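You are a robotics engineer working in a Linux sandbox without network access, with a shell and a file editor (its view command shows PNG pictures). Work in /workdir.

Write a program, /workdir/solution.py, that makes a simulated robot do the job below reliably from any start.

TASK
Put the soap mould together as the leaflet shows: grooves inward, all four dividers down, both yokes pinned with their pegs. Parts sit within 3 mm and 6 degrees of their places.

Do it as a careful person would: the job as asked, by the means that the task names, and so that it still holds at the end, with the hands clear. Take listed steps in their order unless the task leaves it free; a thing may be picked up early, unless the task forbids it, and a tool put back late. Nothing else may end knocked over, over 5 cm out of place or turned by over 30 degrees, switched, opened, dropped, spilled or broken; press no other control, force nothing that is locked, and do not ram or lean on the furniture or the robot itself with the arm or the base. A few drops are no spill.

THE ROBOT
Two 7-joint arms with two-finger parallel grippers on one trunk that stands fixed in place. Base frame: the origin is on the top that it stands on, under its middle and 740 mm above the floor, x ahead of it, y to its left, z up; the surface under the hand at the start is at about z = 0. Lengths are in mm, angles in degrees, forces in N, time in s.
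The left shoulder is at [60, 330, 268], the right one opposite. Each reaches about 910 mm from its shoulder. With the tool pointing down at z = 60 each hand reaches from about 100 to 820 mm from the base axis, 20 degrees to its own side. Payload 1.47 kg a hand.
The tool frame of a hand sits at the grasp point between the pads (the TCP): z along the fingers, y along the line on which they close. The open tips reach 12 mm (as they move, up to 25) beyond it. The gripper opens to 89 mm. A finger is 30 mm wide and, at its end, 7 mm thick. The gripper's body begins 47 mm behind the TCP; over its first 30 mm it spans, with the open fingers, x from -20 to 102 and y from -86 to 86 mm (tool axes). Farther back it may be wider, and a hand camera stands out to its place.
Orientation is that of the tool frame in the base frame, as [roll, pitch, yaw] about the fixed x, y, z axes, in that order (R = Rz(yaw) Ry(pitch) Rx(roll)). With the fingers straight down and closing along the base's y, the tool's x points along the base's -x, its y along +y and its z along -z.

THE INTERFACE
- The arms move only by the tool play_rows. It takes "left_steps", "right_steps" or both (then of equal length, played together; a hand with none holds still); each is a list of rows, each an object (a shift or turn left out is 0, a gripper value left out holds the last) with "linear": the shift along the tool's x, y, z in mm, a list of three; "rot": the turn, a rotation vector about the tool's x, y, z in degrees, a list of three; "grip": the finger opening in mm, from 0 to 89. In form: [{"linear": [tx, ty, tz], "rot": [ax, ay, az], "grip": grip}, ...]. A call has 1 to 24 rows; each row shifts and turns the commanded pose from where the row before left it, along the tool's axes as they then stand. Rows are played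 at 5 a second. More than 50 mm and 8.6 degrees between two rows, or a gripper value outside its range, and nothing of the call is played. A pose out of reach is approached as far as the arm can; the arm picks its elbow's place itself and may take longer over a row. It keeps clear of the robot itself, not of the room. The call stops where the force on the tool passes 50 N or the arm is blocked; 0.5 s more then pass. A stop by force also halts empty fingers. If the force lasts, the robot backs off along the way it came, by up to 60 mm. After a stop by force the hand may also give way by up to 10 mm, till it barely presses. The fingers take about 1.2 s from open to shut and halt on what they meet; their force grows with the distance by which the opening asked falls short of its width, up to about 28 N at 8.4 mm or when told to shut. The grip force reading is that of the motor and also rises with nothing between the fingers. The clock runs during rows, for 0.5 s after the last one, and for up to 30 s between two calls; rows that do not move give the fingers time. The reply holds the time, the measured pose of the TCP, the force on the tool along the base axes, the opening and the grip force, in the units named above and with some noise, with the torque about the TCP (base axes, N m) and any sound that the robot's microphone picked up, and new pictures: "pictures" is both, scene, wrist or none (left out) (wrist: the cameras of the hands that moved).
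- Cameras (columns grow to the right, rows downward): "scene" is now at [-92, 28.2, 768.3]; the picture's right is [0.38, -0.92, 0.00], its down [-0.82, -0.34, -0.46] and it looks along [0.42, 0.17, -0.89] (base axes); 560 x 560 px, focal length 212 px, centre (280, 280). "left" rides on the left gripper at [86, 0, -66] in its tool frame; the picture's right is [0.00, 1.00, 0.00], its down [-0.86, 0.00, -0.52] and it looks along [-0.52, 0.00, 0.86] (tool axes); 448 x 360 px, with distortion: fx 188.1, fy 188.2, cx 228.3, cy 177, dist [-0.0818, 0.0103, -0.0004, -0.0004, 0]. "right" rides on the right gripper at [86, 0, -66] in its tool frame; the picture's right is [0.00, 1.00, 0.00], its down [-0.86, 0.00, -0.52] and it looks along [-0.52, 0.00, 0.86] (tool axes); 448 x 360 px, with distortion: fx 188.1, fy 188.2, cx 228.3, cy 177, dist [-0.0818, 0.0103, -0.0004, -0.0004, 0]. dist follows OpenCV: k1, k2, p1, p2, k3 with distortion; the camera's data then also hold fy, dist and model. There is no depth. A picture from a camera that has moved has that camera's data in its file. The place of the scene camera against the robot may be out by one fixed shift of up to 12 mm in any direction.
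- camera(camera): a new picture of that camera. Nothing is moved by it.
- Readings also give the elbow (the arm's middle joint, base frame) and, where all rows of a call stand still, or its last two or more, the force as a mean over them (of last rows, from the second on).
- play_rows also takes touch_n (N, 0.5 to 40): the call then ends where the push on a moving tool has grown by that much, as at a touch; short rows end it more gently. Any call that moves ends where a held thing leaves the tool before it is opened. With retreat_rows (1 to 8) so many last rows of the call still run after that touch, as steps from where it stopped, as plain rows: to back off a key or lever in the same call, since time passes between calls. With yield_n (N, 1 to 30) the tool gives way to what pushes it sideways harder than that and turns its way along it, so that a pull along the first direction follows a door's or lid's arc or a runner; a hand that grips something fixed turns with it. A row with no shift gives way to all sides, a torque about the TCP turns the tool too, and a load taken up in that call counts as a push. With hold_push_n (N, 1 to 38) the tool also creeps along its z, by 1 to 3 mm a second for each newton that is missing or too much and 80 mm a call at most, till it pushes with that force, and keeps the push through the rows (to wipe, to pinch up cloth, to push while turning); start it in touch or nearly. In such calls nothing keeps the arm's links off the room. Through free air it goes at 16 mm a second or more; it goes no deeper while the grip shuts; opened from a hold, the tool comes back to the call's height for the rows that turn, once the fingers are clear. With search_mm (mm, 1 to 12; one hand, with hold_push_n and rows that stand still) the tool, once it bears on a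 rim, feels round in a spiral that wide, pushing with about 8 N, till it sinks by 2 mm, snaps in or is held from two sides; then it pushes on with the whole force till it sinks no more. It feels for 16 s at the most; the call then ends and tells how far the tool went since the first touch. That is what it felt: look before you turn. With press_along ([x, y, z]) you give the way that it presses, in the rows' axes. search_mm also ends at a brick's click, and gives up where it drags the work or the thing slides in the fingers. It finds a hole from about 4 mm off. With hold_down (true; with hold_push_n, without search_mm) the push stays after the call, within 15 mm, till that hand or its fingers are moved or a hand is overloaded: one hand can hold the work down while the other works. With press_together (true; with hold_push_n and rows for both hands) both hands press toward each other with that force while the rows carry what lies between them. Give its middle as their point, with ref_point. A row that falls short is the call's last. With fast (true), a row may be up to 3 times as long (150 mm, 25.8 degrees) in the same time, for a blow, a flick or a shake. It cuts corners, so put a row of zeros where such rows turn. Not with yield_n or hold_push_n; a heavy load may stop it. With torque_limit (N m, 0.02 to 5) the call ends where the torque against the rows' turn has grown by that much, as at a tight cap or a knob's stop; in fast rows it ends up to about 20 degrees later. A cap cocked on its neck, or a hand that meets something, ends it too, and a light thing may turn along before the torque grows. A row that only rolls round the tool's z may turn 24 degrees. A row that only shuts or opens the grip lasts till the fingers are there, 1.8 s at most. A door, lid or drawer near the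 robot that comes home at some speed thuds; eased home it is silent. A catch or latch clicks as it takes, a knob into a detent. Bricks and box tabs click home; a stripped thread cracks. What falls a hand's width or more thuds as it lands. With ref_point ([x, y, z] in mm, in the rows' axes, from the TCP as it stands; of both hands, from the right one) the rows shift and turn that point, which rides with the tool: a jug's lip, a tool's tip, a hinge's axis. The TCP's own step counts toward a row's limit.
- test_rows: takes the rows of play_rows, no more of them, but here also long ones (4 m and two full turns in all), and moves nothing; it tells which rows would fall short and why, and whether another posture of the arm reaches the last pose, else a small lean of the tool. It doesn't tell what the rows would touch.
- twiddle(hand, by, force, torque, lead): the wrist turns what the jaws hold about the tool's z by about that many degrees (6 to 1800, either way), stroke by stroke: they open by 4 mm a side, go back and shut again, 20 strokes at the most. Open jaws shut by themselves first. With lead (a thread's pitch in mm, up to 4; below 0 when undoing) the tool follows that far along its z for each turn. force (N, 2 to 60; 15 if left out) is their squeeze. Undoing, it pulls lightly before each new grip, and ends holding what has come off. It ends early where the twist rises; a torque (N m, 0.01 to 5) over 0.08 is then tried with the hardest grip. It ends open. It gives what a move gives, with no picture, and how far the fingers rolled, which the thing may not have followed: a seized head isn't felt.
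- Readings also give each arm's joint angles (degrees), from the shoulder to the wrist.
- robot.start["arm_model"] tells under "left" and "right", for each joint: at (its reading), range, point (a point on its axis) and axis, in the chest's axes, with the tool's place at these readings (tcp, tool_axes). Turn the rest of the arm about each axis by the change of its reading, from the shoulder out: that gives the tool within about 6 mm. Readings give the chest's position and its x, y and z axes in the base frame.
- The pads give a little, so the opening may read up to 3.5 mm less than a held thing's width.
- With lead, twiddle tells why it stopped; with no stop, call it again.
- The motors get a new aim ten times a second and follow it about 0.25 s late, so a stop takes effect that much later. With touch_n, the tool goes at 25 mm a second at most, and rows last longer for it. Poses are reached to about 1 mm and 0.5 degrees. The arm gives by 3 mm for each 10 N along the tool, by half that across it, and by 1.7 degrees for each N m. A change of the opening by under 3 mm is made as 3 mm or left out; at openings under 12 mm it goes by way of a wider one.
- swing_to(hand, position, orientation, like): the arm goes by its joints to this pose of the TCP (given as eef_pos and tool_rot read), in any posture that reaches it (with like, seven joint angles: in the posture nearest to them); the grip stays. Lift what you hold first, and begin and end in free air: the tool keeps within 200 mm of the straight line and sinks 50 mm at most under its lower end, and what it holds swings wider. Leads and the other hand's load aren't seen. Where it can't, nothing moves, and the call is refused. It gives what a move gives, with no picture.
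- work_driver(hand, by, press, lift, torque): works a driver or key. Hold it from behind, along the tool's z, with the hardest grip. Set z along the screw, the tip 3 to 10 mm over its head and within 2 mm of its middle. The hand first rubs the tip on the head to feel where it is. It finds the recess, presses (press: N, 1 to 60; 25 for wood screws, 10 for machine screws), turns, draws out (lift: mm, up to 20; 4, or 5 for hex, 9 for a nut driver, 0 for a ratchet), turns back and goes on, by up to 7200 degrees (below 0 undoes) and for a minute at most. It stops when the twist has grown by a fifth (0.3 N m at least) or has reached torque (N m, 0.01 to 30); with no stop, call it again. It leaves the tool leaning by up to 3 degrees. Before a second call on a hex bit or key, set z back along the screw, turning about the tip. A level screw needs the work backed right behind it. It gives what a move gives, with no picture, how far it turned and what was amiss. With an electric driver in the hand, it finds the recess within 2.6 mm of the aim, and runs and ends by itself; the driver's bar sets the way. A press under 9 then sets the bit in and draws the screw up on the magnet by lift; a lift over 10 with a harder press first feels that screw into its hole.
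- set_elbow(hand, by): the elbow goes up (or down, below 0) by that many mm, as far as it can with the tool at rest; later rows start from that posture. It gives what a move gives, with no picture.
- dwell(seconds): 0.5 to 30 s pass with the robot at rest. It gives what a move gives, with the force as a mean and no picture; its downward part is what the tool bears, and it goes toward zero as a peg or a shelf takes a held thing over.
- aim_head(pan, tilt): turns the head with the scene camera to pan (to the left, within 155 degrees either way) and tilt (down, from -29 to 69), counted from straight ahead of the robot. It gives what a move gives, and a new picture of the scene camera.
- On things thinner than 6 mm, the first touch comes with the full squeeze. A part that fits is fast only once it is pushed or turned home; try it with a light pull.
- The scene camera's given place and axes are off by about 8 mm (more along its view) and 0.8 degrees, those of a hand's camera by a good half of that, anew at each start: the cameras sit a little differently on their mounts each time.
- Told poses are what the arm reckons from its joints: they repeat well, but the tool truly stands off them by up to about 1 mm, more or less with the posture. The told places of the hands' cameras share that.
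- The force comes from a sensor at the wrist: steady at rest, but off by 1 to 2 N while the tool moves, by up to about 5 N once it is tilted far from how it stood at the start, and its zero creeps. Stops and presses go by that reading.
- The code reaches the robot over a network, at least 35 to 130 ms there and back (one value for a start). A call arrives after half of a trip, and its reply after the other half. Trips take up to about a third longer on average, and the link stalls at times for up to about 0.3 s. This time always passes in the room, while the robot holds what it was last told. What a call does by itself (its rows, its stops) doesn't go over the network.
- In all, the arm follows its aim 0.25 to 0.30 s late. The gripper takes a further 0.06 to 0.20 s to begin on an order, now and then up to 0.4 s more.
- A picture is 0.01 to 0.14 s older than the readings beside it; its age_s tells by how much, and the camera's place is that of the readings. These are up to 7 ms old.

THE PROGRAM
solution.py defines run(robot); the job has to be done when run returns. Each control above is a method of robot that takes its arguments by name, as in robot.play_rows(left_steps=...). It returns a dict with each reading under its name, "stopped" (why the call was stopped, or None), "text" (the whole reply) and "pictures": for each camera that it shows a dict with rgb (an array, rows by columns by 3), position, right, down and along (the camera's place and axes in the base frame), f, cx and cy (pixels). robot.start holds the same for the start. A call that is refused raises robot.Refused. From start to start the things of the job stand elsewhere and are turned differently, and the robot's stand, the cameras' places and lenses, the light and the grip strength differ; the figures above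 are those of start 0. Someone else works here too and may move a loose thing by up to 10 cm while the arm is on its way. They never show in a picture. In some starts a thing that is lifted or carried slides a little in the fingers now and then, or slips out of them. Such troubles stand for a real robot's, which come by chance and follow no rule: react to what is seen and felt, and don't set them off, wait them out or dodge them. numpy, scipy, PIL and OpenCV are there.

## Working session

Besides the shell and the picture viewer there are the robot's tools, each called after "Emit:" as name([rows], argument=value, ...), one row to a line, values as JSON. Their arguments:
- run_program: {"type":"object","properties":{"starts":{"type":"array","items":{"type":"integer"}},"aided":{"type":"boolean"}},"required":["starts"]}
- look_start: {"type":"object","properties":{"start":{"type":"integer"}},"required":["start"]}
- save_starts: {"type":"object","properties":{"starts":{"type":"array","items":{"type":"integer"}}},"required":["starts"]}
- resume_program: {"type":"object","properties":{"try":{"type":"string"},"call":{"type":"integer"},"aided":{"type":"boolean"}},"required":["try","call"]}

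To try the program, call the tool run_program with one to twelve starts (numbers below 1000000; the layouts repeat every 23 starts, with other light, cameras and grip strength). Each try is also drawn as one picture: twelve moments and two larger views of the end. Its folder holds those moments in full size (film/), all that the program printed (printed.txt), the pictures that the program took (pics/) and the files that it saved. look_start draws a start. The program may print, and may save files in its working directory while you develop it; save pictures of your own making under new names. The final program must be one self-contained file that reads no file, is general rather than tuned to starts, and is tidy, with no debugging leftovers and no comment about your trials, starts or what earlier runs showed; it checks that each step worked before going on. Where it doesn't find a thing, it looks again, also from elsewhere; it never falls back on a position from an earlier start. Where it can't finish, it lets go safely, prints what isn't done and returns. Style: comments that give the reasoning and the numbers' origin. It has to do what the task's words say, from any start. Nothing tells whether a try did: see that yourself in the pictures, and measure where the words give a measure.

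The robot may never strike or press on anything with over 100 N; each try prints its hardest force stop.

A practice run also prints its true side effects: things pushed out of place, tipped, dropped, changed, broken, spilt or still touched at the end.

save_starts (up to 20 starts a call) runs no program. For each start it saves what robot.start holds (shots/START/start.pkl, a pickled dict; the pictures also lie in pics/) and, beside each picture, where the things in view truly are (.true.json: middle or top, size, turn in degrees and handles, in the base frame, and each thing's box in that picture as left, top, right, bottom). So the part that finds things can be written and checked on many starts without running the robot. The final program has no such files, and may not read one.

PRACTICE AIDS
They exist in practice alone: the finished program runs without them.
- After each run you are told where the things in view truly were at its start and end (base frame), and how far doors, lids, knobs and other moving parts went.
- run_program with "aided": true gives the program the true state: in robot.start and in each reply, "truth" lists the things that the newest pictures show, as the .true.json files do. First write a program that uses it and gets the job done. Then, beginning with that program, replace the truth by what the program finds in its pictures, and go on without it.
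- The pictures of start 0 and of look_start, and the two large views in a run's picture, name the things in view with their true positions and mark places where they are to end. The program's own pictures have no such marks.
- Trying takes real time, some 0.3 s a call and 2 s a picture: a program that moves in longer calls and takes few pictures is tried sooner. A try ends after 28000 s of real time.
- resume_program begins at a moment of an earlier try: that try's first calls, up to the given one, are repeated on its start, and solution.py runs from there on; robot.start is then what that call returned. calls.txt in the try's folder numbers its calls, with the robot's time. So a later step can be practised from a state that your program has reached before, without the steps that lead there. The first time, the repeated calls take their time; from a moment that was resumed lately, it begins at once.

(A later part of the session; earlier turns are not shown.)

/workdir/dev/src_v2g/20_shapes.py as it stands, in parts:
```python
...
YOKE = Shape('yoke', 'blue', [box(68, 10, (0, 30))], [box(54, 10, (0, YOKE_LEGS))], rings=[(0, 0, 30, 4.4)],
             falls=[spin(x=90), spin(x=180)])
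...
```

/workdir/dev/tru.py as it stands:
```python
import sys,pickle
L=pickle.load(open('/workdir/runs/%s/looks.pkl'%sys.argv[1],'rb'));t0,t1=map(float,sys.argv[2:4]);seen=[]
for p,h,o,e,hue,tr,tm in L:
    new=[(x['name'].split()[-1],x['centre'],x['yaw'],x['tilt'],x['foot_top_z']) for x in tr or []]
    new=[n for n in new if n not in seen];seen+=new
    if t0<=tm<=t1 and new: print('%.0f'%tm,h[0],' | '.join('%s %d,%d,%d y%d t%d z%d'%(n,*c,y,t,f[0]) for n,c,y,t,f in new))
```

```bash
cd /workdir; cat src/60_job.py
```

```text
# ---------------------------------------------------------------- handling the parts
SAGGING = (0.15, 0.3, 4, 0.3, 0.1, 0.3)         # if a held part gives way at all, it mostly just sinks
JUST_SEEN = (0.6, 0.6, 0.1, 0.03, 0.03, 0.2)    # the arm's slack between two pictures
HELD_OUT = (4, 4, 4, 0.5, 0.5, 0.5)             # a part in the other hand
# The play that each kind of part has at its place on the base.
IN_MOULD = {SIDE: (0.4, 0.4, 0.1, 0.3, 0.05, 0.15), END: (0.6, 0.8, 0.2, 0.2, 0.5, 0.8),
            DIVIDER: (0.6, 0.8, 0.2, 0.2, 0.5, 0.8), YOKE: (1, 0.6, 0.2, 0.2, 0.3, 0.8),
            PEG: (1, 1, 0.3, 1, 1, 0.1)}
# The leaflet's steps, each with its places on the base.
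STEPS = {SIDE: [pose((0, POCKET_Y, POCKET_FLOOR)), pose((0, -POCKET_Y, POCKET_FLOOR), (0, 0, 180))],
         END: [pose((x, 0, BASE_TOP), (0, 0, 90)) for x in END_X],
         DIVIDER: [pose((x, 0, BASE_TOP), (0, 0, 90)) for x in DIVIDER_X],
         YOKE: [pose((x, 0, RIM - YOKE_LEGS), (0, 0, 90)) for x in END_X],
         PEG: [pose((x, 0, RIM - YOKE_LEGS), (0, 0, 90)) for x in END_X]}
SLOTS = [pose((x, 0, HOLDER_FLOOR), (0, 0, 90)) for x in HOLDER_X]
# A divider that drops back into its slot may lean by its play there, and ride on the slot's end with its lower edge.
IN_SLOT = [pose((end * x, 0, z), (0, -end * pitch, 0)) @ spin(x=roll) for roll in (0, 6.5, -6.5)
           for end, x, z, pitch in [(0, 0, 0, 0), *((e, *p) for e in (1, -1) for p in ((4, 7, 10), (22, 9, 13)))]]


class Handling(Bench):
    """The things that can be done with a part. Each checks its own outcome, and raises Trouble if that is bad."""

    def __init__(self, robot):
        super().__init__(robot)
        self.base, self.holder = (Body(shape, shift(-999), ON_TABLE) for shape in (BASE, HOLDER))
        self.just_found = set()                 # what has been seen from all sides since the last deed

    def loose(self, shape):
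        return [b for b in self.bodies if b.shape is shape and b.root is not self.base]

    def mounted(self, shape):
        return [b for b in self.bodies if b.shape is shape and b.root is self.base]

    def showing(self, root):
        """The parts on the base or holder. The yokes hide the end blocks, but could not be pinned without them."""
        return [b for b in family(root, self.bodies)[1:] if not (b.shape is END and self.mounted(YOKE))]

    def vacant(self, shape):
        return [p for p in STEPS.get(shape, ()) if all(norm(b.T[:2, 3] - p[:2, 3]) > 15 for b in self.mounted(shape))]

    def seat(self, shape, place):
        """A place on the base, corrected for where the parts under it truly sit."""
        if shape is SIDE:
            return place
        top = lambda body, x=0: apply(body.T, (x, 0, body.shape.size[2]))[:2]
        hole = lambda kind: min(map(top, self.mounted(kind)), key=lambda xy: norm(xy - place[:2, 3]))
        a, b = (top(side, place[0, 3] * np.sign(side.T[0, 0])) for side in self.mounted(SIDE))
        middle, skew = (a + b) / 2, np.degrees(np.arctan((a[0] - b[0]) / (b[1] - a[1])))
        if shape is YOKE:
            middle[0], skew = hole(END)[0], 0
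        elif shape is PEG:
            middle, skew = (hole(END) + hole(YOKE)) / 2, 0
        return pose((*middle, place[2, 3]), (0, 0, 90 + skew))

    def check(self, view, body):
        """Fit a body anew in a picture from close by, and make sure that it has not been moved."""
        shape, was = body.shape, body.T
        chart = Chart([view], self.room, body.middle[:2], 130 + shape.size[0] / 2)
        match = search(chart, body, self.resting, [was], [spin(z=-yaw_of(was)) @ shift(*-was[:2, 3]) @ was])
        body.put(right_way([view], body, self.resting, was), ON_TABLE)
        if shape is PEG:
            # It looks the same at any turn, so it keeps the one that the plan was made for.
            body.put(body.T @ spin(z=yaw_of(inv(body.T) @ was)), ON_TABLE)
        log('check', shape.name, match, offset(body.T, was))  #DBG
        # Just where it was seen before, a weaker match will do. A thing that has moved needs more than one picture.
        away = apart(shape, body.T, was)
        if away > 14 or match < (MATCH if away > 5 else 0.33):
            body.put(body.T if match > MATCH else was, ON_TABLE)
            body.lost = True
            raise Trouble(f'the {shape.name} does not show where it was')
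        fit([view], family(body, self.resting), self.resting, (2, 2))
        log('  ', keep(view, trace(view, family(body, self.resting), self.resting, 2)))  #DBG

    def shut_on(self, arm, part, grasp, goal):
        """Shut the fingers. Returns whether they hold something of the right width."""
        arm.grip(0)
        log('grip', arm.opening, arm.force, offset(arm.pose, goal))  #DBG
        if not -3.6 < arm.opening - grasp.width < 2:
            arm.grip(grasp.opening)
            return False
        # The pads draw the part into their plane; within that it stays as the hand found it.
        x, _, z, _, pitch, _ = offset(inv(arm.pose) @ goal, np.eye(4))
        part.put(np.eye(4), SAGGING, pose((x, 0, z), (0, pitch, 0)) @ inv(grasp.T))
        arm.load, arm.grasp, arm.misses = part, grasp, 0
        return True

    def take(self, arm, part, grasp, later):
        self.travel(arm, above(part.world() @ grasp.T, HOVER), [part.world() @ grasp.T, *later])
        arm.grip(grasp.opening)
        view = arm.look()
        self.check(view, part.root)
        goal = view.as_told(part.world() @ grasp.T)
        arm.move(above(goal, HOVER - 25))
        if grasp.seats:
            stopped = arm.move(goal, 5, touch_n=5)
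        else:
            # A part that lies flat leaves the tips little to spare, so they feel for what it lies on,
            # and then rise by as much as they will come forward in shutting.
            forward = tip_reach(grasp.width) - tip_reach(grasp.opening)
            stopped = arm.move(above(goal, 6), 5, touch_n=4)
            if not stopped:
                touched = arm.move(above(goal, -forward - 3), 1, touch_n=3)
                log('feel', touched and touched[:20], offset(arm.pose, goal), forward)  #DBG
                arm.move(above(arm.aim, forward + 0.4) if touched else above(goal, -1))
                stopped = arm.pose[2, 3] > goal[2, 3] + 3.5
        if stopped or not self.shut_on(arm, part, grasp, goal):
            log('take', part.shape.name, stopped, offset(arm.pose, goal))  #DBG
            arm.move(above(arm.aim, HOVER), 15)
            part.root.lost = True
            raise Trouble(f'the fingers did not get hold of the {part.shape.name}')
        # Slowly at first: a divider has to come out of its slot without taking the holder along.
        stopped = arm.lift(24, 4) or arm.lift(HOVER - 24, 15)
        if stopped:
            self.let_go(arm).lost = True
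            raise Trouble(f'lifting the {part.shape.name} was stopped: {stopped}')

    def let_go(self, arm):
        part = arm.unload()
        arm.grip(min(89, arm.grasp.width + 12))
        arm.move(above(arm.aim, 50), 10)
        return part

    def put_down(self, arm, T):
        """Set the held part on the table, to take it anew."""
        part = arm.load
        goal = T @ inv(part.in_hand)
        self.travel(arm, shift(z=HOVER) @ goal, [goal])
        # It may have sunk in the fingers, so the table is felt for.
        arm.move(shift(z=12) @ goal, 5, touch_n=5) or arm.move(shift(z=-8) @ goal, 1, touch_n=4)
        log('put', offset(arm.pose, goal), arm.force)  #DBG
        early = arm.pose[2, 3] > goal[2, 3] + 18
        # If it meets something too early wherever it goes, it does not sit in the fingers as was thought.
        if early and arm.misses < 3:
            arm.misses += 1
            arm.lift(HOVER, 15)
            raise Trouble(f'something is in the way of the {part.shape.name}')
        self.let_go(arm).put(T, ON_TABLE)
        # After a miss it may not have been held where it was thought to be, so it gets a look from all sides.
        part.lost = arm.misses > 0

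    def hand_over(self, giver, grasp, T):
        """Hold the part out at T, and have the other hand take it by its top."""
        part, taker = giver.load, self.other(giver)
        self.travel(giver, T @ inv(part.in_hand))
        shown = Body(part.shape, giver.pose @ part.in_hand, HELD_OUT)
        ready = shown.T @ grasp.T @ shift(z=-2 * HOVER)
        way = self.route(taker, ready, giver.joints)
        if not way:
            raise Trouble(f'the {taker.name} arm has no free way to the other hand')
        taker.go(way, ready)
        taker.grip(grasp.opening)
        stopped = taker.move(shown.T @ grasp.T @ shift(z=-HOVER), 5, touch_n=5)
        view = taker.look()
        scenery = [shown, Body(Shape('hand', None, hand_boxes(giver.opening)), giver.pose, HELD_OUT)]
        # It may have slid toward the giver's finger tips.
        starts = [shift(*slid * giver.pose[:3, 2]) @ shown.T for slid in (0, 5, 10)]
        match = track([view], shown, [shown], scenery, [*starts, sweep([view], shown, [shown], scenery)])
        log('over', match, offset(shown.T, shown.expected), stopped, keep(view, trace(view, [shown], scenery, 2)))  #DBG
        goal = view.as_told(shown.T @ grasp.T)
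        stopped = stopped or (match < 0.3 and 'it does not show as it should')
        turned = right_way([view], shown, scenery, shown.T)
        if not stopped and apart(part.shape, turned, shown.T) > 1:
            part.put(np.eye(4), SAGGING, inv(giver.pose) @ turned)
            stopped = 'it is the other way round'
        stopped = stopped or taker.move(goal @ shift(z=-50), 10) or taker.move(goal, 4, touch_n=5)
        if stopped or not self.shut_on(taker, part, grasp, goal):
            giver.misses += 1
            taker.move(ready, 10)
            raise Trouble(f'the {part.shape.name} was not handed over: {stopped or "the fingers missed it"}')
        giver.load = None
        giver.grip(giver.grasp.opening)
        giver.back(40, 5) or giver.back(100, 20)
        log('  handed', taker.force, taker.opening)  #DBG

    def sight(self, arm, first):
        """Fit both the held part and the mould in one picture, so that the camera's errors cancel."""
        part, view, base = arm.load, arm.look(), self.base
        mould, scenery = family(base, self.resting), self.resting + [part]
        # A part can sink in the fingers but not rise; taken from the other hand, it may be 2 mm off either way.
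        starts = [part.T] + [shift(z=-sunk) for sunk in range(0, 13, 2)]
        match = track([view], part, [part], scenery, starts, lambda T: T[2, 3] < 2.5)
        log('  regard', match, offset(part.T, part.expected))  #DBG
        base.put(base.T, ON_TABLE if first else JUST_SEEN)
        match = track_along([view], base, scenery) if first else track([view], base, mould, scenery, [base.T])
        log('  base', match, offset(base.T, base.expected)[[0, 1, 5]])  #DBG
        # The mould shows well in the first, higher look; less will do if it has just been seen from all sides.
        if first and (match < (MATCH if base in self.just_found else SURE) or apart(BASE, base.T, base.expected) > 14):
            base.put(base.expected, ON_TABLE)
            base.lost = True
            raise Trouble('the mould does not show where it was')
        fit([view], mould + [part], scenery, (2, 2))
        log('  ', keep(view, trace(view, mould + [part], scenery, 2)))  #DBG
        return view

    def insert(self, arm, place, twin):
        part = arm.load
        shape, entry = part.shape, ENTRY[part.shape]

        def over(height, T=np.eye(4)):
            return shift(z=height) @ self.base.T @ self.seat(shape, place) @ T @ twin @ inv(part.in_hand)

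        # From higher up the whole base shows, which a side held right over it hides.
        self.travel(arm, over(100), [over(0)])
        view = self.sight(arm, first=True)
        stopped = arm.move(view.as_told(over(entry + 12)), 5, touch_n=8)
        if not stopped:
            view = self.sight(arm, first=False)
            # The end nearer the fingers leads, or the other after a miss; the part leans to where the hand has room.
            along, ways = (twin @ inv(part.in_hand))[0, 3], []
            for end, face in itertools.product((1, -1), repeat=2):
                way = [view.as_told(over(0, T)) for T in way_in(shape, end, face)]
                cost = 100 * (end * along < -10) + ((end * twin[0, 0] > 0) == arm.misses)
                ways.append((cost + min(50, self.strain(arm, way[1], arm.grasp.width, rise=5)), way))
            stopped = self.feel_in(arm, min(ways, key=lambda w: w[0])[1], view.as_told(over(0))[2, 3])
        if stopped:
            arm.misses += 1
            arm.lift(max(5, over(entry + 15)[2, 3] - arm.aim[2, 3]), 3)
            raise Trouble(f'the {shape.name} did not go down')
        self.let_go(arm).put(self.seat(shape, place), IN_MOULD[shape], self.base)
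        self.inspect([arm.look()], self.base, [part])

    @staticmethod
    def feel_in(arm, way, seated):
        """Take a part along its way in and down to the tool height `seated`. Returns whether it got stuck."""
        shape = arm.load.shape
        height = lambda: arm.pose[2, 3] - seated
        down = lambda to: shift(z=seated + to - arm.aim[2, 3]) @ arm.aim
        arm.move(way[0], 3)
        idle = arm.force[2]
        for T in way[1:]:
            stopped = arm.move(T, 1, turn=1, touch_n=5 if shape in (YOKE, PEG) else 10)
            if stopped or VERBOSE: log('  in' if stopped else '  stage', [W is T for W in way].index(True) - 1, arm.force @ (T @ arm.load.in_hand)[:3, :3], (offset(arm.pose, T).reshape(2, 3) @ (T @ arm.load.in_hand)[:3, :3]).ravel())  #DBG
            # Light touches are part of the way in, but being held up by 2.5 mm is a corner on the rim.
            if stopped and arm.pose[2, 3] > T[2, 3] + 2.5 and shape is not PEG:
                return True
        # So is a lasting push on a block or divider, which turns in the fingers before it stops the hand.
        if shape in (END, DIVIDER): log('  push', float(arm.force[2] - idle))  #DBG
        if shape in (END, DIVIDER) and arm.force[2] - idle > 3.5:
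            return True
        for _ in range(3 if shape is PEG else 1):
            stopped = height() > 10 and arm.move(down(4), 3, touch_n=6)
            stopped or arm.move(down(-4), 1, touch_n=5)
            log('  down', stopped and stopped[:20], arm.force, height())  #DBG
            # The holes in yoke and block are not bevelled; a peg that bears on either rim feels round for it.
            if shape is not PEG or height() < 10:
                break
            arm.play([arm.aim] * 2, hold_push_n=8, search_mm=3, press_along=(-arm.aim[2, :3]).tolist())
            arm.aim = arm.pose
            log('  searched', arm.readings['text'][:200], arm.force, height())  #DBG
        # A hand that stops only a little high holds a part that is home but has sunk in the fingers.
        # Drawing that out again would risk dropping it, so it is let go; the picture afterwards tells.
        return height() > min(ENTRY[shape] / 3, 10)

    def stance(self, views, part):
        """How far a part stands above its seat, at its higher end; with the pose that fits it best."""
        seat, sigma, half = part.expected, part.sigma, part.shape.bounds[1, 0]
        # A side may be caught on the rim with either end or both; the others wedge on their way down.
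        rim = ENTRY[SIDE]
        lifts = [(0, rim), (rim, 0), (rim, rim)] if part.shape is SIDE else [(h, h) for h in (4, 8, 12)]
        starts = [part.T] + [seat @ pose((0, 0, (a + b) / 2), (0, np.degrees((a - b) / half / 2), 0)) for a, b in lifts]
        loose = Body(part.shape, seat, (0.7, 0.5, 4, 0.3, np.degrees(4 / max(half, 60)), 0.3), part.parent)
        track(views, loose, [loose], [b for b in self.resting if b is not part], starts)
        return apply(inv(seat) @ loose.T, [(-half, 0, 0), (half, 0, 0)])[:, 2].max(), loose.world()

    def inspect(self, views, root, parts):
        """Fit the base or holder with its load, and give up for lost each of these parts that is not in its place."""
        shown = family(root, self.resting)
        root.put(root.T, ON_TABLE)
        track(views, root, shown, self.resting, [root.T, sweep(views, root, shown, self.resting)])
        traces = fit(views, shown, self.resting, (3, 2, 2))
        log('  ', keep(views[0], [e for e in traces if e.view is views[0]]))  #DBG
        root.lost = agreement(traces) < MATCH
        for part in () if root.lost else parts:
            match = agreement([e for e in traces if e.body is part], unseen=0.5)
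            height, T = self.stance(views, part)
            log('  placed', part.shape.name, match, part.T[:3, 3], offset(part.T, part.expected)[3:], 'height', height)  #DBG
            # From above, a height is seen to about 4 mm; a part that is caught on a rim stands 9 mm high or more.
            turned = apart(part.shape, right_way(views, part, self.resting, part.T), part.T) > 1
            if match < 0.4 or height > 5 or turned:
                part.put(T, ON_TABLE)
                part.lost = True
```

Emit:
run_program(starts=[400])

```text
start 400: the program ran to its end; ended at 777 s after 423 calls; force stops 0; side effects: none; picture: runs/052_start400/film.png
truly, at the start (base frame, mm): mould base middle [303.0, -110.0, 10.0], turned -154.0 degrees; grooved side middle [319.0, 196.0, 33.0], turned 79.0 degrees; end block middle [419.0, 198.0, 28.0], turned -26.0 degrees; blue yoke middle [23.0, 167.0, 15.0], turned -61.0 degrees; locking peg middle [397.0, -593.0, 25.0], turned 167.0 degrees; grooved side middle [236.0, -435.0, 33.0], turned -88.0 degrees; end block middle [432.0, 76.0, 28.0], turned -102.0 degrees; blue yoke middle [288.0, 423.0, 15.0], turned -53.0 degrees; locking peg middle [480.0, -358.0, 25.0], turned 110.0 degrees; divider middle [342.0, -304.0, 42.0], turned -97.0 degrees; divider middle [336.0, -354.0, 42.0], turned -97.0 degrees; divider middle [330.0, -403.0, 42.0], turned -97.0 degrees; divider middle [323.0, -453.0, 42.0], turned -97.0 degrees; leaflet middle [632.0, -122.0, 133.0], turned -87.0 degrees; divider holder middle [329.0, -408.0, 9.0], turned -97.0 degrees
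truly, at the end (base frame, mm): mould base middle [302.0, -109.0, 10.0], turned -154.0 degrees; grooved side middle [282.0, -68.0, 44.0], turned 26.0 degrees; end block middle [396.0, -63.0, 48.0], turned -154.0 degrees; blue yoke middle [208.0, -154.0, 76.0], turned 26.0 degrees; locking peg middle [396.0, -62.0, 86.0], turned -17.0 degrees; grooved side middle [322.0, -150.0, 44.0], turned -154.0 degrees; end block middle [209.0, -154.0, 48.0], turned 26.0 degrees; blue yoke middle [396.0, -63.0, 76.0], turned -154.0 degrees; locking peg middle [209.0, -154.0, 86.0], turned -4.0 degrees; divider middle [285.0, -118.0, 58.0], turned 26.0 degrees; divider middle [250.0, -135.0, 58.0], turned 26.0 degrees; divider middle [355.0, -84.0, 58.0], turned -154.0 degrees; divider middle [320.0, -100.0, 58.0], turned 26.0 degrees; soap pot middle [630.0, 390.0, 65.0], turned -82.0 degrees; divider holder middle [329.0, -408.0, 9.0], turned -97.0 degrees; leaflet middle [632.0, -122.0, 133.0], turned -87.0 degrees
The mould is put together.
```

```bash
cd /workdir; cp solution.py dev/solution_v2g.py; cat dev/resume.sh dev/x_n.py dev/build.sh; cat src/70_debug.py; ls runs | tail -12
```

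```text
#!/bin/bash
# resume.sh run time : build a solution that resumes at a saved state; prints the call number
cd /workdir; cat src/*.py > solution.py
f=$(printf "/workdir/runs/%s/s%06.1f.pkl" $1 $2); echo "RESUME = '$f'" >> solution.py
[ -n "$3" ] && cat $3 >> solution.py
awk -v t=$2 '$2+0<=t+0.25{c=$0} END{print c}' runs/$1/calls.txt; ls $f
python dev/lint.py
_plan = Job.plan
def plan(self, shape):
    if shape is UNTIL: raise SystemExit
    return _plan(self, shape)
Job.plan = plan
#!/bin/bash
cd /workdir; cat src/*.py "$@" > solution.py; python dev/lint.py


import pickle, time  #DBG
np.set_printoptions(precision=2, suppress=True, linewidth=200)  #DBG
KEPT = []; VERBOSE = False  #DBG
def log(*a):  #DBG
    open('log.txt', 'a').write(' '.join('%.2f' % x if isinstance(x, float) else str(x) for x in a) + '\n')  #DBG
def keep(view, traces):  #DBG
    im = cv2.resize((255 * (view.rgb / 255.) ** .7).astype(np.uint8), None, fx=2, fy=2, interpolation=cv2.INTER_CUBIC)  #DBG
    for e in traces:  #DBG
        r, q = e.residual()  #DBG
        for p, sp, rr, w in zip(view.pixels(q), e.span, r, e.weight):  #DBG
            c = (0, 200, 255) if w < .1 else (0, 255, 0) if abs(rr) < .7 else (255, 0, 0)  #DBG
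            a, b = (((p + k * sp + .5) * 2 - .5) * 16 for k in (-.12, .12))  #DBG
            cv2.line(im, tuple(a.astype(int).tolist()), tuple(b.astype(int).tolist()), c, 1, cv2.LINE_AA, 4)  #DBG
    KEPT.append(0)  #DBG
    cv2.imwrite('k%03d.jpg' % len(KEPT), im[:, :, ::-1]); return 'k%03d' % len(KEPT)  #DBG
LOOKS = []  #DBG
_look = Arm.look  #DBG
def look(self):  #DBG
    t = self.readings['time']; v = _look(self); p = dict(self.readings['pictures'][self.name], tool=v.tool)  #DBG
    LOOKS.append((p, self.name, self.opening, self.camera.error.copy(), self.camera.table_hue.copy(), self.readings.get('truth'), t))  #DBG
    return v  #DBG
Arm.look = look  #DBG
def dump():  #DBG
    pickle.dump(LOOKS, open('looks.pkl', 'wb'))  #DBG
RESUME = None  #DBG
def _ids(job):  #DBG
    d = {k: v for k, v in globals().items() if isinstance(v, (Shape, type))}  #DBG
    d.update(robot=job.arms[0].robot, ON_TABLE=ON_TABLE)  #DBG
    return d  #DBG
def save(job):  #DBG
    ids = {id(v): k for k, v in _ids(job).items()}  #DBG
    t = job.arms[0].readings['time']  #DBG
    for k in ('pictures', 'truth'): job.arms[0].readings.pop(k, None)  #DBG
    with open('s%06.1f.pkl' % t, 'wb') as f:  #DBG
        p = pickle.Pickler(f); p.persistent_id = lambda o: ids.get(id(o)); p.dump(job.__dict__)  #DBG
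    log('@%.1f' % t)  #DBG
def restore(job):  #DBG
    if not RESUME: return False  #DBG
    start = dict(job.arms[0].readings)  #DBG
    p = pickle.Unpickler(open(RESUME, 'rb')); p.persistent_load = _ids(job).get; job.__dict__.update(p.load())  #DBG
    job.arms[0].readings.update(start); job.just_found = job.just_found if isinstance(job.just_found, set) else set()  #DBG
    return True  #DBG
046_start300
047_start309
048_start300
049_start311
050_start309
051_start1
051_start10
051_start12
051_start16
051_start20
051_start3
052_start400
```

```bash
cd /workdir; cat > dev/x_yoke.py <<'E'
UNTIL = YOKE
E
cat dev/x_n.py >> dev/x_yoke.py; bash dev/resume.sh 051_start12 1208.0 dev/x_yoke.py; ls runs/051_start12/s1*.pkl; tail -30 runs/051_start12/log.txt | cut -c1-220
```

```text
617 1208.0 s play_rows
/workdir/runs/051_start12/s1208.0.pkl
lint ok
unused: ['HOLDER_FLOOR']
runs/051_start12/s1007.8.pkl
runs/051_start12/s1020.5.pkl
runs/051_start12/s1072.5.pkl
runs/051_start12/s1110.9.pkl
runs/051_start12/s1141.5.pkl
runs/051_start12/s1182.2.pkl
runs/051_start12/s1208.0.pkl
runs/051_start12/s1360.0.pkl
runs/051_start12/s1372.0.pkl
runs/051_start12/s1397.6.pkl
runs/051_start12/s1418.5.pkl
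runs/051_start12/s1467.6.pkl
runs/051_start12/s1494.9.pkl
runs/051_start12/s1521.0.pkl
runs/051_start12/s1551.7.pkl
runs/051_start12/s1573.2.pkl
runs/051_start12/s1605.6.pkl
runs/051_start12/s1627.2.pkl
runs/051_start12/s1676.8.pkl
runs/051_start12/s1704.8.pkl
runs/051_start12/s1732.4.pkl
runs/051_start12/s1753.7.pkl
runs/051_start12/s1791.5.pkl
runs/051_start12/s1846.8.pkl
runs/051_start12/s1866.9.pkl
runs/051_start12/s1913.4.pkl
runs/051_start12/s1944.8.pkl
runs/051_start12/s1969.3.pkl
grip 8.00 [-0.1  1.3  0.3] [-0.56  0.22  0.49  0.1  -0.1   0.15]
@2083.1
plan peg 35.72 ('right', 'hand_over', array([329.75, -27.75, 272.87]), array([-0.02,  0.77, -0.64]), np.float64(-92.4121936686276)) 5s
over 0.49 [-1.43 -3.36 -1.42 -0.07 -0.02  0.03] None k060
grip 17.60 [1.2 0.4 0.3] [-0.44  0.37  0.42  0.23 -0.07 -0.01]
  handed [ 0.9 -0.4  0.5] 17.60
@2112.2
plan peg 1.40 ('left', 'insert', array([288.85, 418.77, 118.19]), array([ 0., -0., -1.]), np.float64(2.7414227954357204)) 1s
  regard 0.49 [-0.02  0.12  1.91 -0.14  0.01 -0.  ]
  base 0.86 [ 0.26 -0.14  0.09]
   k061
  regard 0.45 [-0.01  0.13  1.92 -0.11  0.   -0.  ]
  base 0.66 [-0.16 -0.4  -0.02]
   k062
  down None [ 0.7 -0.4  0.7] -0.24
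   k063
  placed peg 0.67 [104.41  -0.74  60.98] [0.31 0.19 0.  ] height -0.68
@2137.2
   k064
  placed divider 0.92 [58.38 -0.54 19.93] [ 0.05 -0.2   0.12] height -0.34
  placed divider 0.85 [-20.01  -0.63  20.03] [0.04 0.14 0.34] height -0.25
  placed divider 0.89 [-58.78  -0.05  19.96] [ 0.01 -0.06  0.28] height -0.36
  placed grooved side 0.85 [ 0.05 45.51 10.97] [ 0.12  0.02 -0.06] height 0.60
  marks [ 4.63  0.    0.   -4.18]
  placed grooved side 0.96 [ -0.07 -45.49  11.02] [-0.02  0.   -0.06] height 0.52
  marks [ 5.52 -0.59  0.   -6.91]
  placed yoke 0.96 [-103.28    0.48   61.05] [-0.    0.18 -0.06] height 0.13
  placed yoke 0.95 [103.94  -0.9   61.14] [ 0.01  0.03 -0.01] height 0.26
  placed peg 0.80 [103.8   -0.84  61.01] [ 0.27 -0.21 -0.  ] height 0.33
  placed peg 0.85 [-103.75    0.81   61.03] [0.32 0.18 0.  ] height 0.40
```

Emit:
resume_program(try="051_start12", call=617, aided=true)

```text
start 12: the program ran to its end; ended at 1699 s after 181 calls; force stops 0; side effects: none; picture: runs/053_start12/film.png
truly, at the start (base frame, mm): mould base middle [291.0, 316.0, 10.0], turned 93.0 degrees; grooved side middle [235.0, 638.0, 33.0], turned 82.0 degrees; end block middle [355.0, 730.0, 28.0], turned 4.0 degrees; blue yoke middle [390.0, 609.0, 15.0], turned -98.0 degrees; locking peg middle [540.0, 73.0, 25.0], turned 166.0 degrees; grooved side middle [148.0, 93.0, 33.0], turned -75.0 degrees; end block middle [130.0, 464.0, 28.0], turned 95.0 degrees; blue yoke middle [414.0, 807.0, 15.0], turned -19.0 degrees; locking peg middle [201.0, -116.0, 25.0], turned 180.0 degrees; divider middle [316.0, 100.0, 42.0], turned -91.0 degrees; divider middle [316.0, 50.0, 42.0], turned -91.0 degrees; divider middle [315.0, 0.0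, 42.0], turned -91.0 degrees; divider middle [315.0, -50.0, 42.0], turned -91.0 degrees; divider holder middle [315.0, -5.0, 9.0], turned -91.0 degrees; leaflet middle [638.0, 320.0, 133.0], turned -85.0 degrees
truly, at the end (base frame, mm): mould base middle [295.0, 315.0, 10.0], turned 93.0 degrees; grooved side middle [340.0, 317.0, 44.0], turned -87.0 degrees; end block middle [300.0, 211.0, 48.0], turned -87.0 degrees; blue yoke middle [390.0, 609.0, 15.0], turned -98.0 degrees; locking peg middle [374.0, 132.0, 9.0], turned -174.0 degrees; grooved side middle [249.0, 313.0, 44.0], turned 93.0 degrees; end block middle [289.0, 419.0, 48.0], turned 93.0 degrees; blue yoke middle [414.0, 807.0, 15.0], turned -19.0 degrees; locking peg middle [201.0, -116.0, 25.0], turned 180.0 degrees; divider middle [293.0, 373.0, 58.0], turned 93.0 degrees; divider middle [589.0, 60.0, 42.0], turned -88.0 degrees; divider middle [296.0, 295.0, 58.0], turned -87.0 degrees; divider middle [297.0, 256.0, 58.0], turned -87.0 degrees; soap pot middle [630.0, 790.0, 65.0], turned -82.0 degrees
Not finished: the divider is not to be found. Not in place: 1 x divider, 2 x yoke, 2 x peg.
```

```bash
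cd /workdir; cut -c1-230 runs/053_start12/log.txt | head -80; python dev/tru.py 051_start12 1150 1360 2>&1 | tail -30; cat src/35_find.py
```

```text
@1208.0
find divider 0.35 [348.73  68.35  49.93] -91.36 [ 0.02 -0.48 -0.88] 4
find divider 0.38 [375.78  66.06   1.64] 89.17 [-0.01 -0.49  0.87] 6
find divider 0.39 [375.79  66.01   2.38] -90.88 [0.   0.5  0.87] 10
find divider 0.36 [375.93  65.65   2.34] -90.71 [0.   0.5  0.87] 12
find divider 0.37 [375.78  65.32   1.54] -90.60 [0.01 0.49 0.87] 20
find divider 0.36 [375.66  65.79   1.53] -90.68 [0.01 0.49 0.87] 22
find divider 0.36 [375.5   65.81   1.14] -90.74 [0.   0.49 0.87] 30
find divider 0.36 [375.93  65.62   2.35] -90.73 [0.   0.5  0.87] 32
GIVE UP the divider is not to be found
1155 l divider 292,373,126 y92 t0 z88
1182 l block 300,211,48 y-87 t0 z20 | block 289,419,48 y93 t0 z20 | divider 293,373,58 y93 t0 z20
1222 r peg 374,132,9 y-174 t90 z-3 | divider 589,60,42 y-88 t90 z0


# ---------------------------------------------------------------- finding things
# A match is the share of a thing's edges that the pictures bear out. Wood grain and shadows can
# supply a third of them by chance, while shade and gloss can wipe out up to half of the true ones.
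MATCH, SURE = 0.42, 0.62
CHANCE = np.random.default_rng(0)
ON_TABLE = (8, 8, 0.1, 0.03, 0.03, 8)           # a thing that rests there can only slide and turn
FALLEN = (3, 3, 2.5, 2.5, 2.5, 3)               # one that leans on something is free in all ways
IN_HOLDER = (0.5, 0.5, 0.1, 0.7, 0.1, 0.5)
# Only these tell which way round a side or an end block is: spots, each with the way that it faces.
MARKS = {SIDE: [((x, -5.5, 66), (0, 0, 1)) for x in DIVIDER_X]
         + [((x, -8, z), (0, -1, 0)) for x in DIVIDER_X for z in (33, 62)],
         END: [((0, 0, 56.5), (0, 0, 1))]}
CELL = 3.0                                      # mm; a little more than a survey picture's pixel


def first_calibration(views):
    """Place a camera roughly by its own open fingers, and learn the table's hue in it."""
    camera = views[0].camera
    grey = cv2.GaussianBlur(np.mean([v.rgb for v in views], (0, 3)), (0, 0), 1.0)
    half, tip, t = views[0].opening / 2, tip_reach(views[0].opening), np.linspace(0.15, 0.85, 6)[:, None]
    # The finger's edges that stand against the background, each with the way into the finger.
    rims = [((15, half + 1, tip), (15, half + 7, tip), (-1, 0, -1)),
            ((15, half, tip), (-15, half, tip), (0, 1, -1)),
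            ((-15, half, tip), (-15, half, tip - 30), (1, 1, 0)),
            ((15, half + 7, tip), (15, half + 7, tip - 15), (-1, -1, 0))]
    pairs = np.array([[(a + t * np.subtract(b, a) + k * np.array(inward)) * (1, s, 1)
                       for a, b, inward in rims for s in (1, -1)] for k in (0.8, -0.8)])
    q = apply(inv(HAND_CAMERA), pairs.reshape(2, -1, 3))
    across = np.arange(-14, 14.1)
    shifts = np.array(list(itertools.product(across, across, 2 * across)))
    inner, outer = (sample(np.log(grey + 5), views[0].pixels(side - shifts[:, None])) for side in q)
    # The true fingers are a little rounder than these rims, which the constant makes up for.
    camera.error[:3] = shifts[np.minimum(outer - inner, 0.6).mean(1).argmax()] + (0.3, 0.8, -2.8)
    # Between the arms and before the leaflet, most of what shows is bare table.
    spots = np.array(list(itertools.product(range(130, 480, 10), range(-370, 500, 10), [0])))
    camera.table_hue = np.median(np.concatenate(
        [sample(v.hue, uv[ok]) for v in views for uv, ok in [v.shows(spots)]]), 0)


def lattice(low, high, cell):
    return np.stack(np.meshgrid(*(np.arange(a, b, cell) for a, b in zip(low, high)), indexing='ij'), -1)


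def at_height(xy, height):
    return np.concatenate([xy, np.full_like(xy[..., :1], height)], -1)


class Room:
    """The table's extent, and the walls beside it."""

    def __init__(self, views):
        xy = lattice((-200, -1200), (1000, 1400), 6.0)
        points = at_height(xy, 0)
        bare = np.zeros(xy.shape[:2], bool)
        for view in views:
            uv, ok = view.shows(points)
            wood = cv2.erode(cv2.medianBlur(view.colours['table'], 5), np.ones((3, 3), np.uint8))
            bare |= ok & (sample(wood, uv) > 0.5) & (norm(points - view.eye[:3, 3]) < 800)
        # Specks of the table's colour turn up elsewhere too; the table is the one wide patch.
        wide = ndimage.binary_opening(bare, iterations=5)
        patches = ndimage.label(ndimage.binary_dilation(wide, iterations=7))[0] * wide
        table = patches == np.bincount(patches[wide]).argmax()
        self.low, self.high = xy[table].min(0), xy[table].max(0)
        # Walls run 25 mm beyond the far and left edges, of which 20 are kept as a margin.
        # The far one can pass for table, which is 840 deep.
        self.high[0] = min(self.high[0], self.low[0] + 840)
        self.walls = self.high + 5


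class Chart:
    """The table, or a square of it, on which the pictures are laid over one another."""

    def __init__(self, views, room, middle=(0, 0), half=np.inf):
        self.views, self.room, self.half = views, room, half
        self.xy = lattice(np.maximum(room.low, np.subtract(middle, half)),
                          np.minimum(room.high, np.add(middle, half)), CELL)

    def share(self, colour, heights, known):
        """How much each cell has that colour at all these heights, leaving out what known things cover."""
        points = np.array([at_height(self.xy, h) for h in heights])
        total, weight = np.zeros((2, *points.shape[:3]), np.float32)
        for view in self.views:
            uv, ok = view.shows(points)
            covered = np.zeros(view.rgb.shape[:2], np.uint8)
            for body in known:
                covered |= view.outline(body.world(view), body.shape.boxes, 2)
            # The floor is red too, so rays that pass the table's edge tell nothing.
            eye = view.eye[:3, 3]
            ends = (eye + (points - eye) * eye[2] / (eye[2] - points[..., 2:]))[..., :2]
            ok &= ((ends > self.room.low + 12) & (ends < self.room.high - 12)).all(-1)
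            w = (ok & (sample(covered, uv) == 0)) * (400 / norm(points - eye)) ** 2
            total += w * sample(view.colours[colour], uv)
            weight += w
        return (total / (weight + 0.05)).min(0)

    def footing(self, shape, known):
        """Where the leaflet or the pot stands at the back of the table. Only the front half of its foot shows."""
        share, best = self.share(shape.colour, [3], known), (-np.inf, None)
        grid = at_height(lattice((-270, -270), (271, 271), CELL), 3)
        for yaw in shape.yaws:
            beyond = shape.distance(apply(spin(z=-yaw), grid).reshape(-1, 3)).reshape(grid.shape[:2])
            front = grid[..., 0] < -20
            inside, around = front * ramp(beyond, 1.5, -1.5), front * ramp(np.abs(beyond - 9), 9, 6)
            kernel = (inside / inside.sum() - around / around.sum()).astype(np.float32)
            score = cv2.filter2D(share, -1, kernel, borderType=cv2.BORDER_CONSTANT) * (self.xy[..., 0] > 520)
            cell = np.unravel_index(score.argmax(), score.shape)
            best = max(best, (score[cell], pose((*self.xy[cell], 0), (0, 0, yaw))), key=lambda b: b[0])
        log('footing', shape.name, float(best[0]), best[1][:2, 3], yaw_of(best[1]))  #DBG
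        return best[1]

    def candidates(self, shape, rest, known, count):
        """The likeliest poses for a shape lying as in `rest`: its colour inside, another around."""
        extent = apply(rest, corners(shape.bounds))
        half, middle = np.ptp(extent, axis=0)[:2] / 2, extent.mean(0)
        # Only a cell right under the thing has its colour at both the foot and the top of its bulk.
        bulk = apply(rest, max(shape.boxes, key=lambda b: np.prod(b[1] - b[0])))[:, 2]
        share = self.share(shape.colour, np.interp((0.15, 0.85), (0, 1), bulk), known)
        span = CELL * int((norm(half) + 30) / CELL)
        grid = lattice((-span, -span), (span + 1, span + 1), CELL)
        yaws = np.arange(0, 180, np.clip(300 / half.max(), 2, 30))
        scores = []
        for yaw in yaws:
            beyond = (np.abs(grid @ spin(z=yaw)[:2, :2]) - half).max(-1)
            inside, around = ramp(beyond, 1, -2), ramp(np.abs(beyond - 9), 9, 6)
            kernel = inside / inside.sum() - around / around.sum()
            scores.append(cv2.filter2D(share, -1, kernel.astype(np.float32), borderType=cv2.BORDER_CONSTANT))
        best, turn = np.max(scores, 0), np.argmax(scores, 0)
        for _ in range(count):
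            if best.max() < 0.1:
                return
            cell = np.unravel_index(best.argmax(), best.shape)
            for half_turn in (0, 180):
                yield pose((*self.xy[cell], 0), (0, 0, yaws[turn[cell]] + half_turn)) @ shift(*-middle[:2]) @ rest
            best[norm(self.xy - self.xy[cell]) < max(20, half.max() / 2)] = 0


def likeness(views, body, scenery):
    """How much the pictures have the body's colour where they should show it."""
    grid = np.array(list(itertools.product((0.15, 0.5, 0.85), repeat=3)))
    boxes = body.shape.boxes
    points = (boxes[:, :1] + grid * (boxes[:, 1:] - boxes[:, :1])).reshape(-1, 3)
    volume = np.repeat(np.prod(boxes[:, 1] - boxes[:, 0], 1), len(grid))
    hit = total = 0.0
    for view in views:
        world = apply(body.world(view), points)
        uv, ok = view.shows(world)
        ok &= ~hidden(view.eye[:3, 3], world, [(b.world(view), b.shape.boxes) for b in scenery if b is not body])
        weight = ok * volume / volume.sum() * (400 / norm(world - view.eye[:3, 3])) ** 2
        hit += (weight * sample(view.colours[body.shape.colour], uv)).sum()
        total += weight.sum()
    return hit / (total + 0.02)


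def family(body, bodies):
    """A body and all that rests on it."""
    return [body] + [b for b in bodies if b.root is body and b is not body]


def settle(views, body, bodies):
    """Fit one body with what it carries, and say from 0 to 1 how well the pictures match it."""
    body.T = sweep(views, body, family(body, bodies), bodies)
    traces = fit(views, family(body, bodies), bodies, (3, 2), only=body)
    return agreement(traces) * np.sqrt(likeness(views, body, bodies))


def track_along(views, body, bodies):
    """Track a long thing from starts all along its length.

    Its long edges match wherever it is tried, and so do most of its grooves at one pitch (39 mm) further on.
    """
    shown, starts = family(body, bodies), [body.T]
    for body.T in [body.T @ shift(19.5 * k) for k in sorted(range(-5, 6), key=abs)]:
        starts.append(sweep(views, body, shown, bodies))
    return track(views, body, shown, bodies, starts)


class Clues:
    """What in a view may belong to a lost part: its colour, and the edges that no known thing accounts for."""
    WAYS = 8                                    # directions of edges

    def __init__(self, view, colour, known, cloud):
        self.view, self.colour = view, view.colours[colour]
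        uv, ok = view.shows(cloud)
        self.depth = np.full(np.add(view.rgb.shape[:2], 2) // 3, np.inf)
        np.minimum.at(self.depth, tuple(uv[ok].T[::-1].astype(int) // 3), norm(cloud[ok] - view.eye[:3, 3]))
        # The leaflet shows look-alikes of all the parts.
        furniture = [view.outline(b.T, b.shape.boxes, 3) for b in known if b.shape in FURNITURE]
        self.mask = np.max([view.hand_mask, *furniture], 0)
        taken = self.mask.copy()
        for e in trace(view, known, known, 1):
            lines = np.rint(np.stack([e.uv - e.span / 2, e.uv + e.span / 2], 1)).astype(np.int32)
            cv2.polylines(taken, list(lines), False, 255, 3)
        level = cv2.GaussianBlur(np.log(view.rgb + 25), (0, 0), 0.9)
        slopes = np.gradient(3 * level - 2 * level.mean(2, keepdims=True), axis=(1, 0))
        whole = norm(np.hypot(*slopes)) + 1e-6
        self.edges = []
        for angle in np.arange(self.WAYS) * np.pi / self.WAYS:
            across = norm(slopes[1] * np.cos(angle) - slopes[0] * np.sin(angle))
            self.edges.append((ramp(across, 0.03, 0.12) * (across / whole) ** 6 * (taken == 0)).astype(np.float32))

    def blur(self, pixels):
        wide = np.ones((2 * pixels + 1, 2 * pixels + 1), np.uint8)
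        self.near = np.array([cv2.GaussianBlur(cv2.dilate(e, wide), (0, 0), 0.7 + pixels / 2) for e in self.edges])

    def read(self, points, runs):
        """For points on edges that run this way: whether they show, and the edge and colour found there."""
        view, eye = self.view, inv(self.view.eye).astype(np.float32)
        q, way = points @ eye[:3, :3].T + eye[:3, 3], runs @ eye[:3, :3].T
        uv = view.pixels(q)
        u, v = np.moveaxis(np.clip(uv + 0.5, 0, np.subtract(view.rgb.shape[1::-1], 1)).astype(int), -1, 0)
        shows = view.inside(uv) & (self.mask[v, u] == 0) & (norm(q) < self.depth[v // 3, u // 3] + 9)
        across = way[..., :2] * q[..., 2:] - q[..., :2] * way[..., 2:]
        angle = np.rint(np.arctan2(across[..., 1], across[..., 0]) / np.pi * self.WAYS).astype(int) % self.WAYS
        return shows, self.near[angle, v, u], self.colour[v, u]


def tumbles(views, shape, known, was):
    """Likely poses of a thing that fell from the pose `was`, and may have come to rest on or against others.

    Random poses are let down onto what is known to be there, and the best are varied ever more finely.
    """
    centre = shape.bounds.mean(0)
    middle = apply(was, centre)[:2]
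    cloud = np.concatenate([apply(b.world(), skin(piece, 2.5))
                            for b in known if b.shape not in FURNITURE for piece in b.shape.boxes])
    clues = [Clues(view, shape.colour, known, cloud) for view in views]
    heights = np.zeros((400, 400), np.float32)
    cell = lambda p: tuple(np.clip((p[..., k] - middle[k]) / CELL + 200, 0, 399).astype(int) for k in (0, 1))
    np.maximum.at(heights, cell(cloud), cloud[:, 2])
    # Points spread evenly along the edges, and a few inside the thing. A side's grooves may well be hidden.
    edges = (Shape('', '', shape.hull) if shape is SIDE else shape).edges_from((0, 500, 0)) - centre
    runs = edges[:, 1] - edges[:, 0]
    shares = np.r_[0, np.cumsum(norm(runs))] / norm(runs).sum()
    steps = np.interp((np.arange(40) + 0.5) / 40, shares, range(len(shares)))
    rim, runs = edges[steps.astype(int), 0] + runs[steps.astype(int)] * (steps % 1)[:, None], runs[steps.astype(int)]
    bulk = max(shape.boxes, key=lambda b: np.prod(b[1] - b[0])) - centre
    inner = bulk[0] + (bulk[1] - bulk[0]) * np.array(list(itertools.product((0.15, 0.5, 0.85), (0.5,), (0.2, 0.8))))
    points, runs = np.r_[rim, inner].astype(np.float32), np.r_[runs, inner].astype(np.float32)
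    feet = (np.concatenate([skin(b, 14) for b in shape.hull]) - centre).astype(np.float32)

    def judge(places, turns):
        """A place is x, y and how far the thing has sunk into a slot too narrow for the map of heights."""
        R = turns.as_matrix().astype(np.float32).transpose(0, 2, 1)
        low = feet @ R + at_height(places[:, :2], 0)[:, None]
        z = np.maximum((heights[cell(low)] - low[..., 2]).max(1) - np.abs(places[:, 2]), -low[..., 2].min(1))
        at = np.c_[places[:, :2], z].astype(np.float32)
        shows, edge, colour = np.array([c.read(points @ R + at[:, None], runs @ R) for c in clues]).swapaxes(0, 1)
        mean = lambda value, part: ((shows * value)[..., part].sum((0, 2))
                                    / (shows[..., part].sum((0, 2)) + 0.2 * shows[:, 0, part].size))
        return at, mean(edge, slice(len(rim))) + 0.4 * mean(colour, slice(len(rim), None))

    # A third of them lie level and a third lean, mostly about their length.
    count = 30000
    turn = functools.partial(Rotation.from_rotvec, degrees=True)
    rests = Rotation.from_matrix(np.array(shape.rests)[CHANCE.integers(len(shape.rests), size=2 * count), :3, :3])
    leans = turn(CHANCE.normal(0, (30, 10, 0), (2 * count, 3)) * (np.arange(2 * count) % 2)[:, None])
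    fallen = turn(np.outer(CHANCE.uniform(0, 360, 2 * count), (0, 0, 1))) * leans * rests
    # The rest are caught right under where they fell, turned in their own plane.
    caught = (Rotation.from_matrix(was[:3, :3]) * turn(CHANCE.normal(0, (10, 0, 5), (count, 3)))
              * turn(np.outer(CHANCE.uniform(0, 360, count), (0, 1, 0))))
    under = np.c_[(CHANCE.normal(0, (25, 10, 0), (count, 3)) @ was[:3, :3].T)[:, :2], CHANCE.uniform(0, 15, count)]
    places = np.r_[CHANCE.normal(0, (60, 60, 0), (2 * count, 3)), under] + (*middle, 0)
    turns = Rotation.concatenate([fallen, caught])
    for pixels, keep in ((3, 600), (2, 200), (2, 80), (1, 30), (1, 12), (0, 6)):
        for c in clues:
            c.blur(pixels)
        at, score = map(np.concatenate, zip(*(judge(places[k:k + 3000], turns[k:k + 3000])
                                              for k in range(0, len(places), 3000))))
        # Only the best of each cluster goes on, so that one good guess does not crowd out the others.
        ends = turns.apply(shape.size * (0.5, 0, 0)), turns.apply(shape.size * (0, 0, 0.5))
        best = []
        for k in np.argsort(-score)[:6000]:
            if len(best) < keep and all(norm(at[best] - at[k]) + norm(ends[1][best] - ends[1][k])
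                                        + np.minimum(*(norm(ends[0][best] - s * ends[0][k]) for s in (1, -1))) > 14):
                best.append(k)
        found = [pose(at[k], turns[k].as_rotvec(True)) @ shift(*-centre) for k in best]
        again = np.repeat(best, 12000 // keep if keep > 50 else 200)
        size = (0.7 + pixels) * CHANCE.uniform(0, 1.6, (len(again), 1))
        places = places[again] + size * CHANCE.normal(0, (1, 1, 0.4), (len(again), 3))
        turns = turns[again] * turn(size * CHANCE.normal(0, 90 / shape.size[[2, 0, 0]].clip(40), (len(again), 3)))
    return found + [T @ spin(z=180) for T in found if shape is SIDE]


def marks_seen(views, body, turn, scenery):
    """Above zero if the pictures have grooves or a hole where the turned body would, below if they have plain wood."""
    spots, normals = np.array(MARKS[body.shape], float).swapaxes(0, 1)
    rows = spots[:, None] + np.outer(np.arange(-14, 15), (1, 0, 0))
    total = 0.0
    for view in views:
        T, eye = body.world(view) @ turn, view.eye[:3, 3]
        points, rays = apply(T, rows), apply(inv(T), eye) - spots
        uv, ok = view.shows(points)
        blockers = [(b.world(view), b.shape.boxes) for b in scenery if b is not body]
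        ok = ok.all(1) & ~hidden(eye, points.reshape(-1, 3), blockers).reshape(ok.shape).any(1)
        # A mark differs from the wood 11 mm to either side of it, which a shadow's edge does not.
        profile = np.log(sample(cv2.GaussianBlur(view.rgb, (0, 0), 0.6), uv) + 10)
        middle = profile[:, 11:-11]
        contrast = np.minimum(norm(middle - profile[:, :-22]), norm(middle - profile[:, 22:])).max(1)
        weight = ok * ramp((rays * normals).sum(1) / norm(rays), 0.15, 0.6) * np.minimum(1, (250 / norm(rays)) ** 2)
        total += weight @ (2 * ramp(contrast, 0.05, 0.25) - 1)
    return total


def right_way(views, body, scenery, like):
    """The pose of a side or end block, with the half turn that puts its grooves or hole where they show.

    Where the pictures can't tell, it counts as having turned least from the pose `like`.
    """
    if body.shape not in MARKS:
        return body.T
    middle = shift(z=body.shape.size[2] / 2)
    turns = [middle @ pose(turn=turn) @ inv(middle) for turn in [(0, 0, 0), *180 * np.eye(3)]]
    log('  marks', np.array([marks_seen(views, body, turn, scenery) for turn in turns]))  #DBG
    return body.T @ max(turns, key=lambda turn: marks_seen(views, body, turn, scenery)
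                        - norm(turn_of(inv(like) @ body.T @ turn)) / 400)


def levelled(shape, T):
    """The pose on the bare table that is nearest to a slanting one."""
    rest = max(all_rests(shape), key=lambda rest: rest[2, :3] @ T[2, :3])
    R = T @ inv(rest)
    rest = spin(z=np.degrees(np.arctan2(R[1, 0] - R[0, 1], R[0, 0] + R[1, 1]))) @ rest
    centre = shape.bounds.mean(0)
    return shift(*(apply(T, centre) - apply(rest, centre))[:2]) @ rest


def possible(body, others):
    """From 1 down to 0 as the body reaches deeper into other things than a slight error of its pose explains."""
    # Its like is not it, and the robot's own feet have the grey and the straight edges of a divider.
    twin = any(b.shape is body.shape and norm(b.middle - body.middle) < 8 for b in others)
    if twin or norm(POSTS - body.middle[:2]).min() < 70:
        return 0.0
    points = apply(body.world(), np.concatenate([skin(b, 10) for b in body.shape.boxes]))
    return ramp(min(box_distance(apply(inv(b.world()), points), b.shape.boxes).min() for b in others), -8, -3)


def search(chart, body, bodies, guesses, rests, slanting=False):
    """Try the body at the guesses and the likeliest places; leave it at the best, and return that match.

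    Where it may be `slanting` and none of these is convincing, it is tried in all ways.
    """
    shape, others = body.shape, [b for b in bodies if b.root is not body]
    best = [-1.0, body.T]

    def attempt(poses, sigma, lead):
        bar = best[0] + lead
        for T in poses:
            body.put(T, sigma)
            match = settle(chart.views, body, bodies) * possible(body, [b for b in others if not b.lost])
            if match > bar:
                bar, best[:] = match, (match, body.T)

    attempt(guesses, ON_TABLE, 0)
    for rest in rests:
        attempt(chart.candidates(shape, rest, others, min(3, len(chart.views))), ON_TABLE, 0.04)
    if shape.size[0] > 100 and best[0] > MATCH / 3:
        body.put(best[1], ON_TABLE)
        track_along(chart.views, body, bodies)
        attempt([body.T], ON_TABLE, 0)
    if slanting and np.abs(best[1][2, :3]).max() < 0.999:
        attempt([best[1]], FALLEN, 0)
    if slanting and best[0] < SURE:
        at = apply(best[1], shape.bounds.mean(0))
        attempt([pose(at, (0, 0, yaw)) @ shift(*-at) @ best[1] for yaw in range(24, 360, 24)], ON_TABLE, 0)
    if slanting and best[0] < SURE:
        was = guesses[0] if chart.half < np.inf else best[1]
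        middle = apply(was, shape.bounds.mean(0))[:2]
        # The nearest views do; with more freedom a wrong pose fits better too, so it has to lead clearly.
        near = sorted(chart.views, key=lambda v: norm(v.eye[:2, 3] - middle) - 500 * v.shows([(*middle, 0)])[1][0])
        attempt(tumbles(near[:5], shape, others, was), FALLEN, 0.05)
        if shape is DIVIDER:
            # All but its tab matches just as well upside down.
            attempt([best[1] @ pose((0, 0, shape.hull[0, 1, 2]), (0, 180, 0))], FALLEN, 0)
        # With nothing to lean on it lies level, even where a slight slant matches a little better.
        outline = apply(best[1], skin(shape.bounds, 8))
        if all(b.distance(outline).min() > 4 for b in others):
            attempt([levelled(shape, best[1])], ON_TABLE, -0.1)
    body.put(best[1], ON_TABLE)
    return best[0]
```

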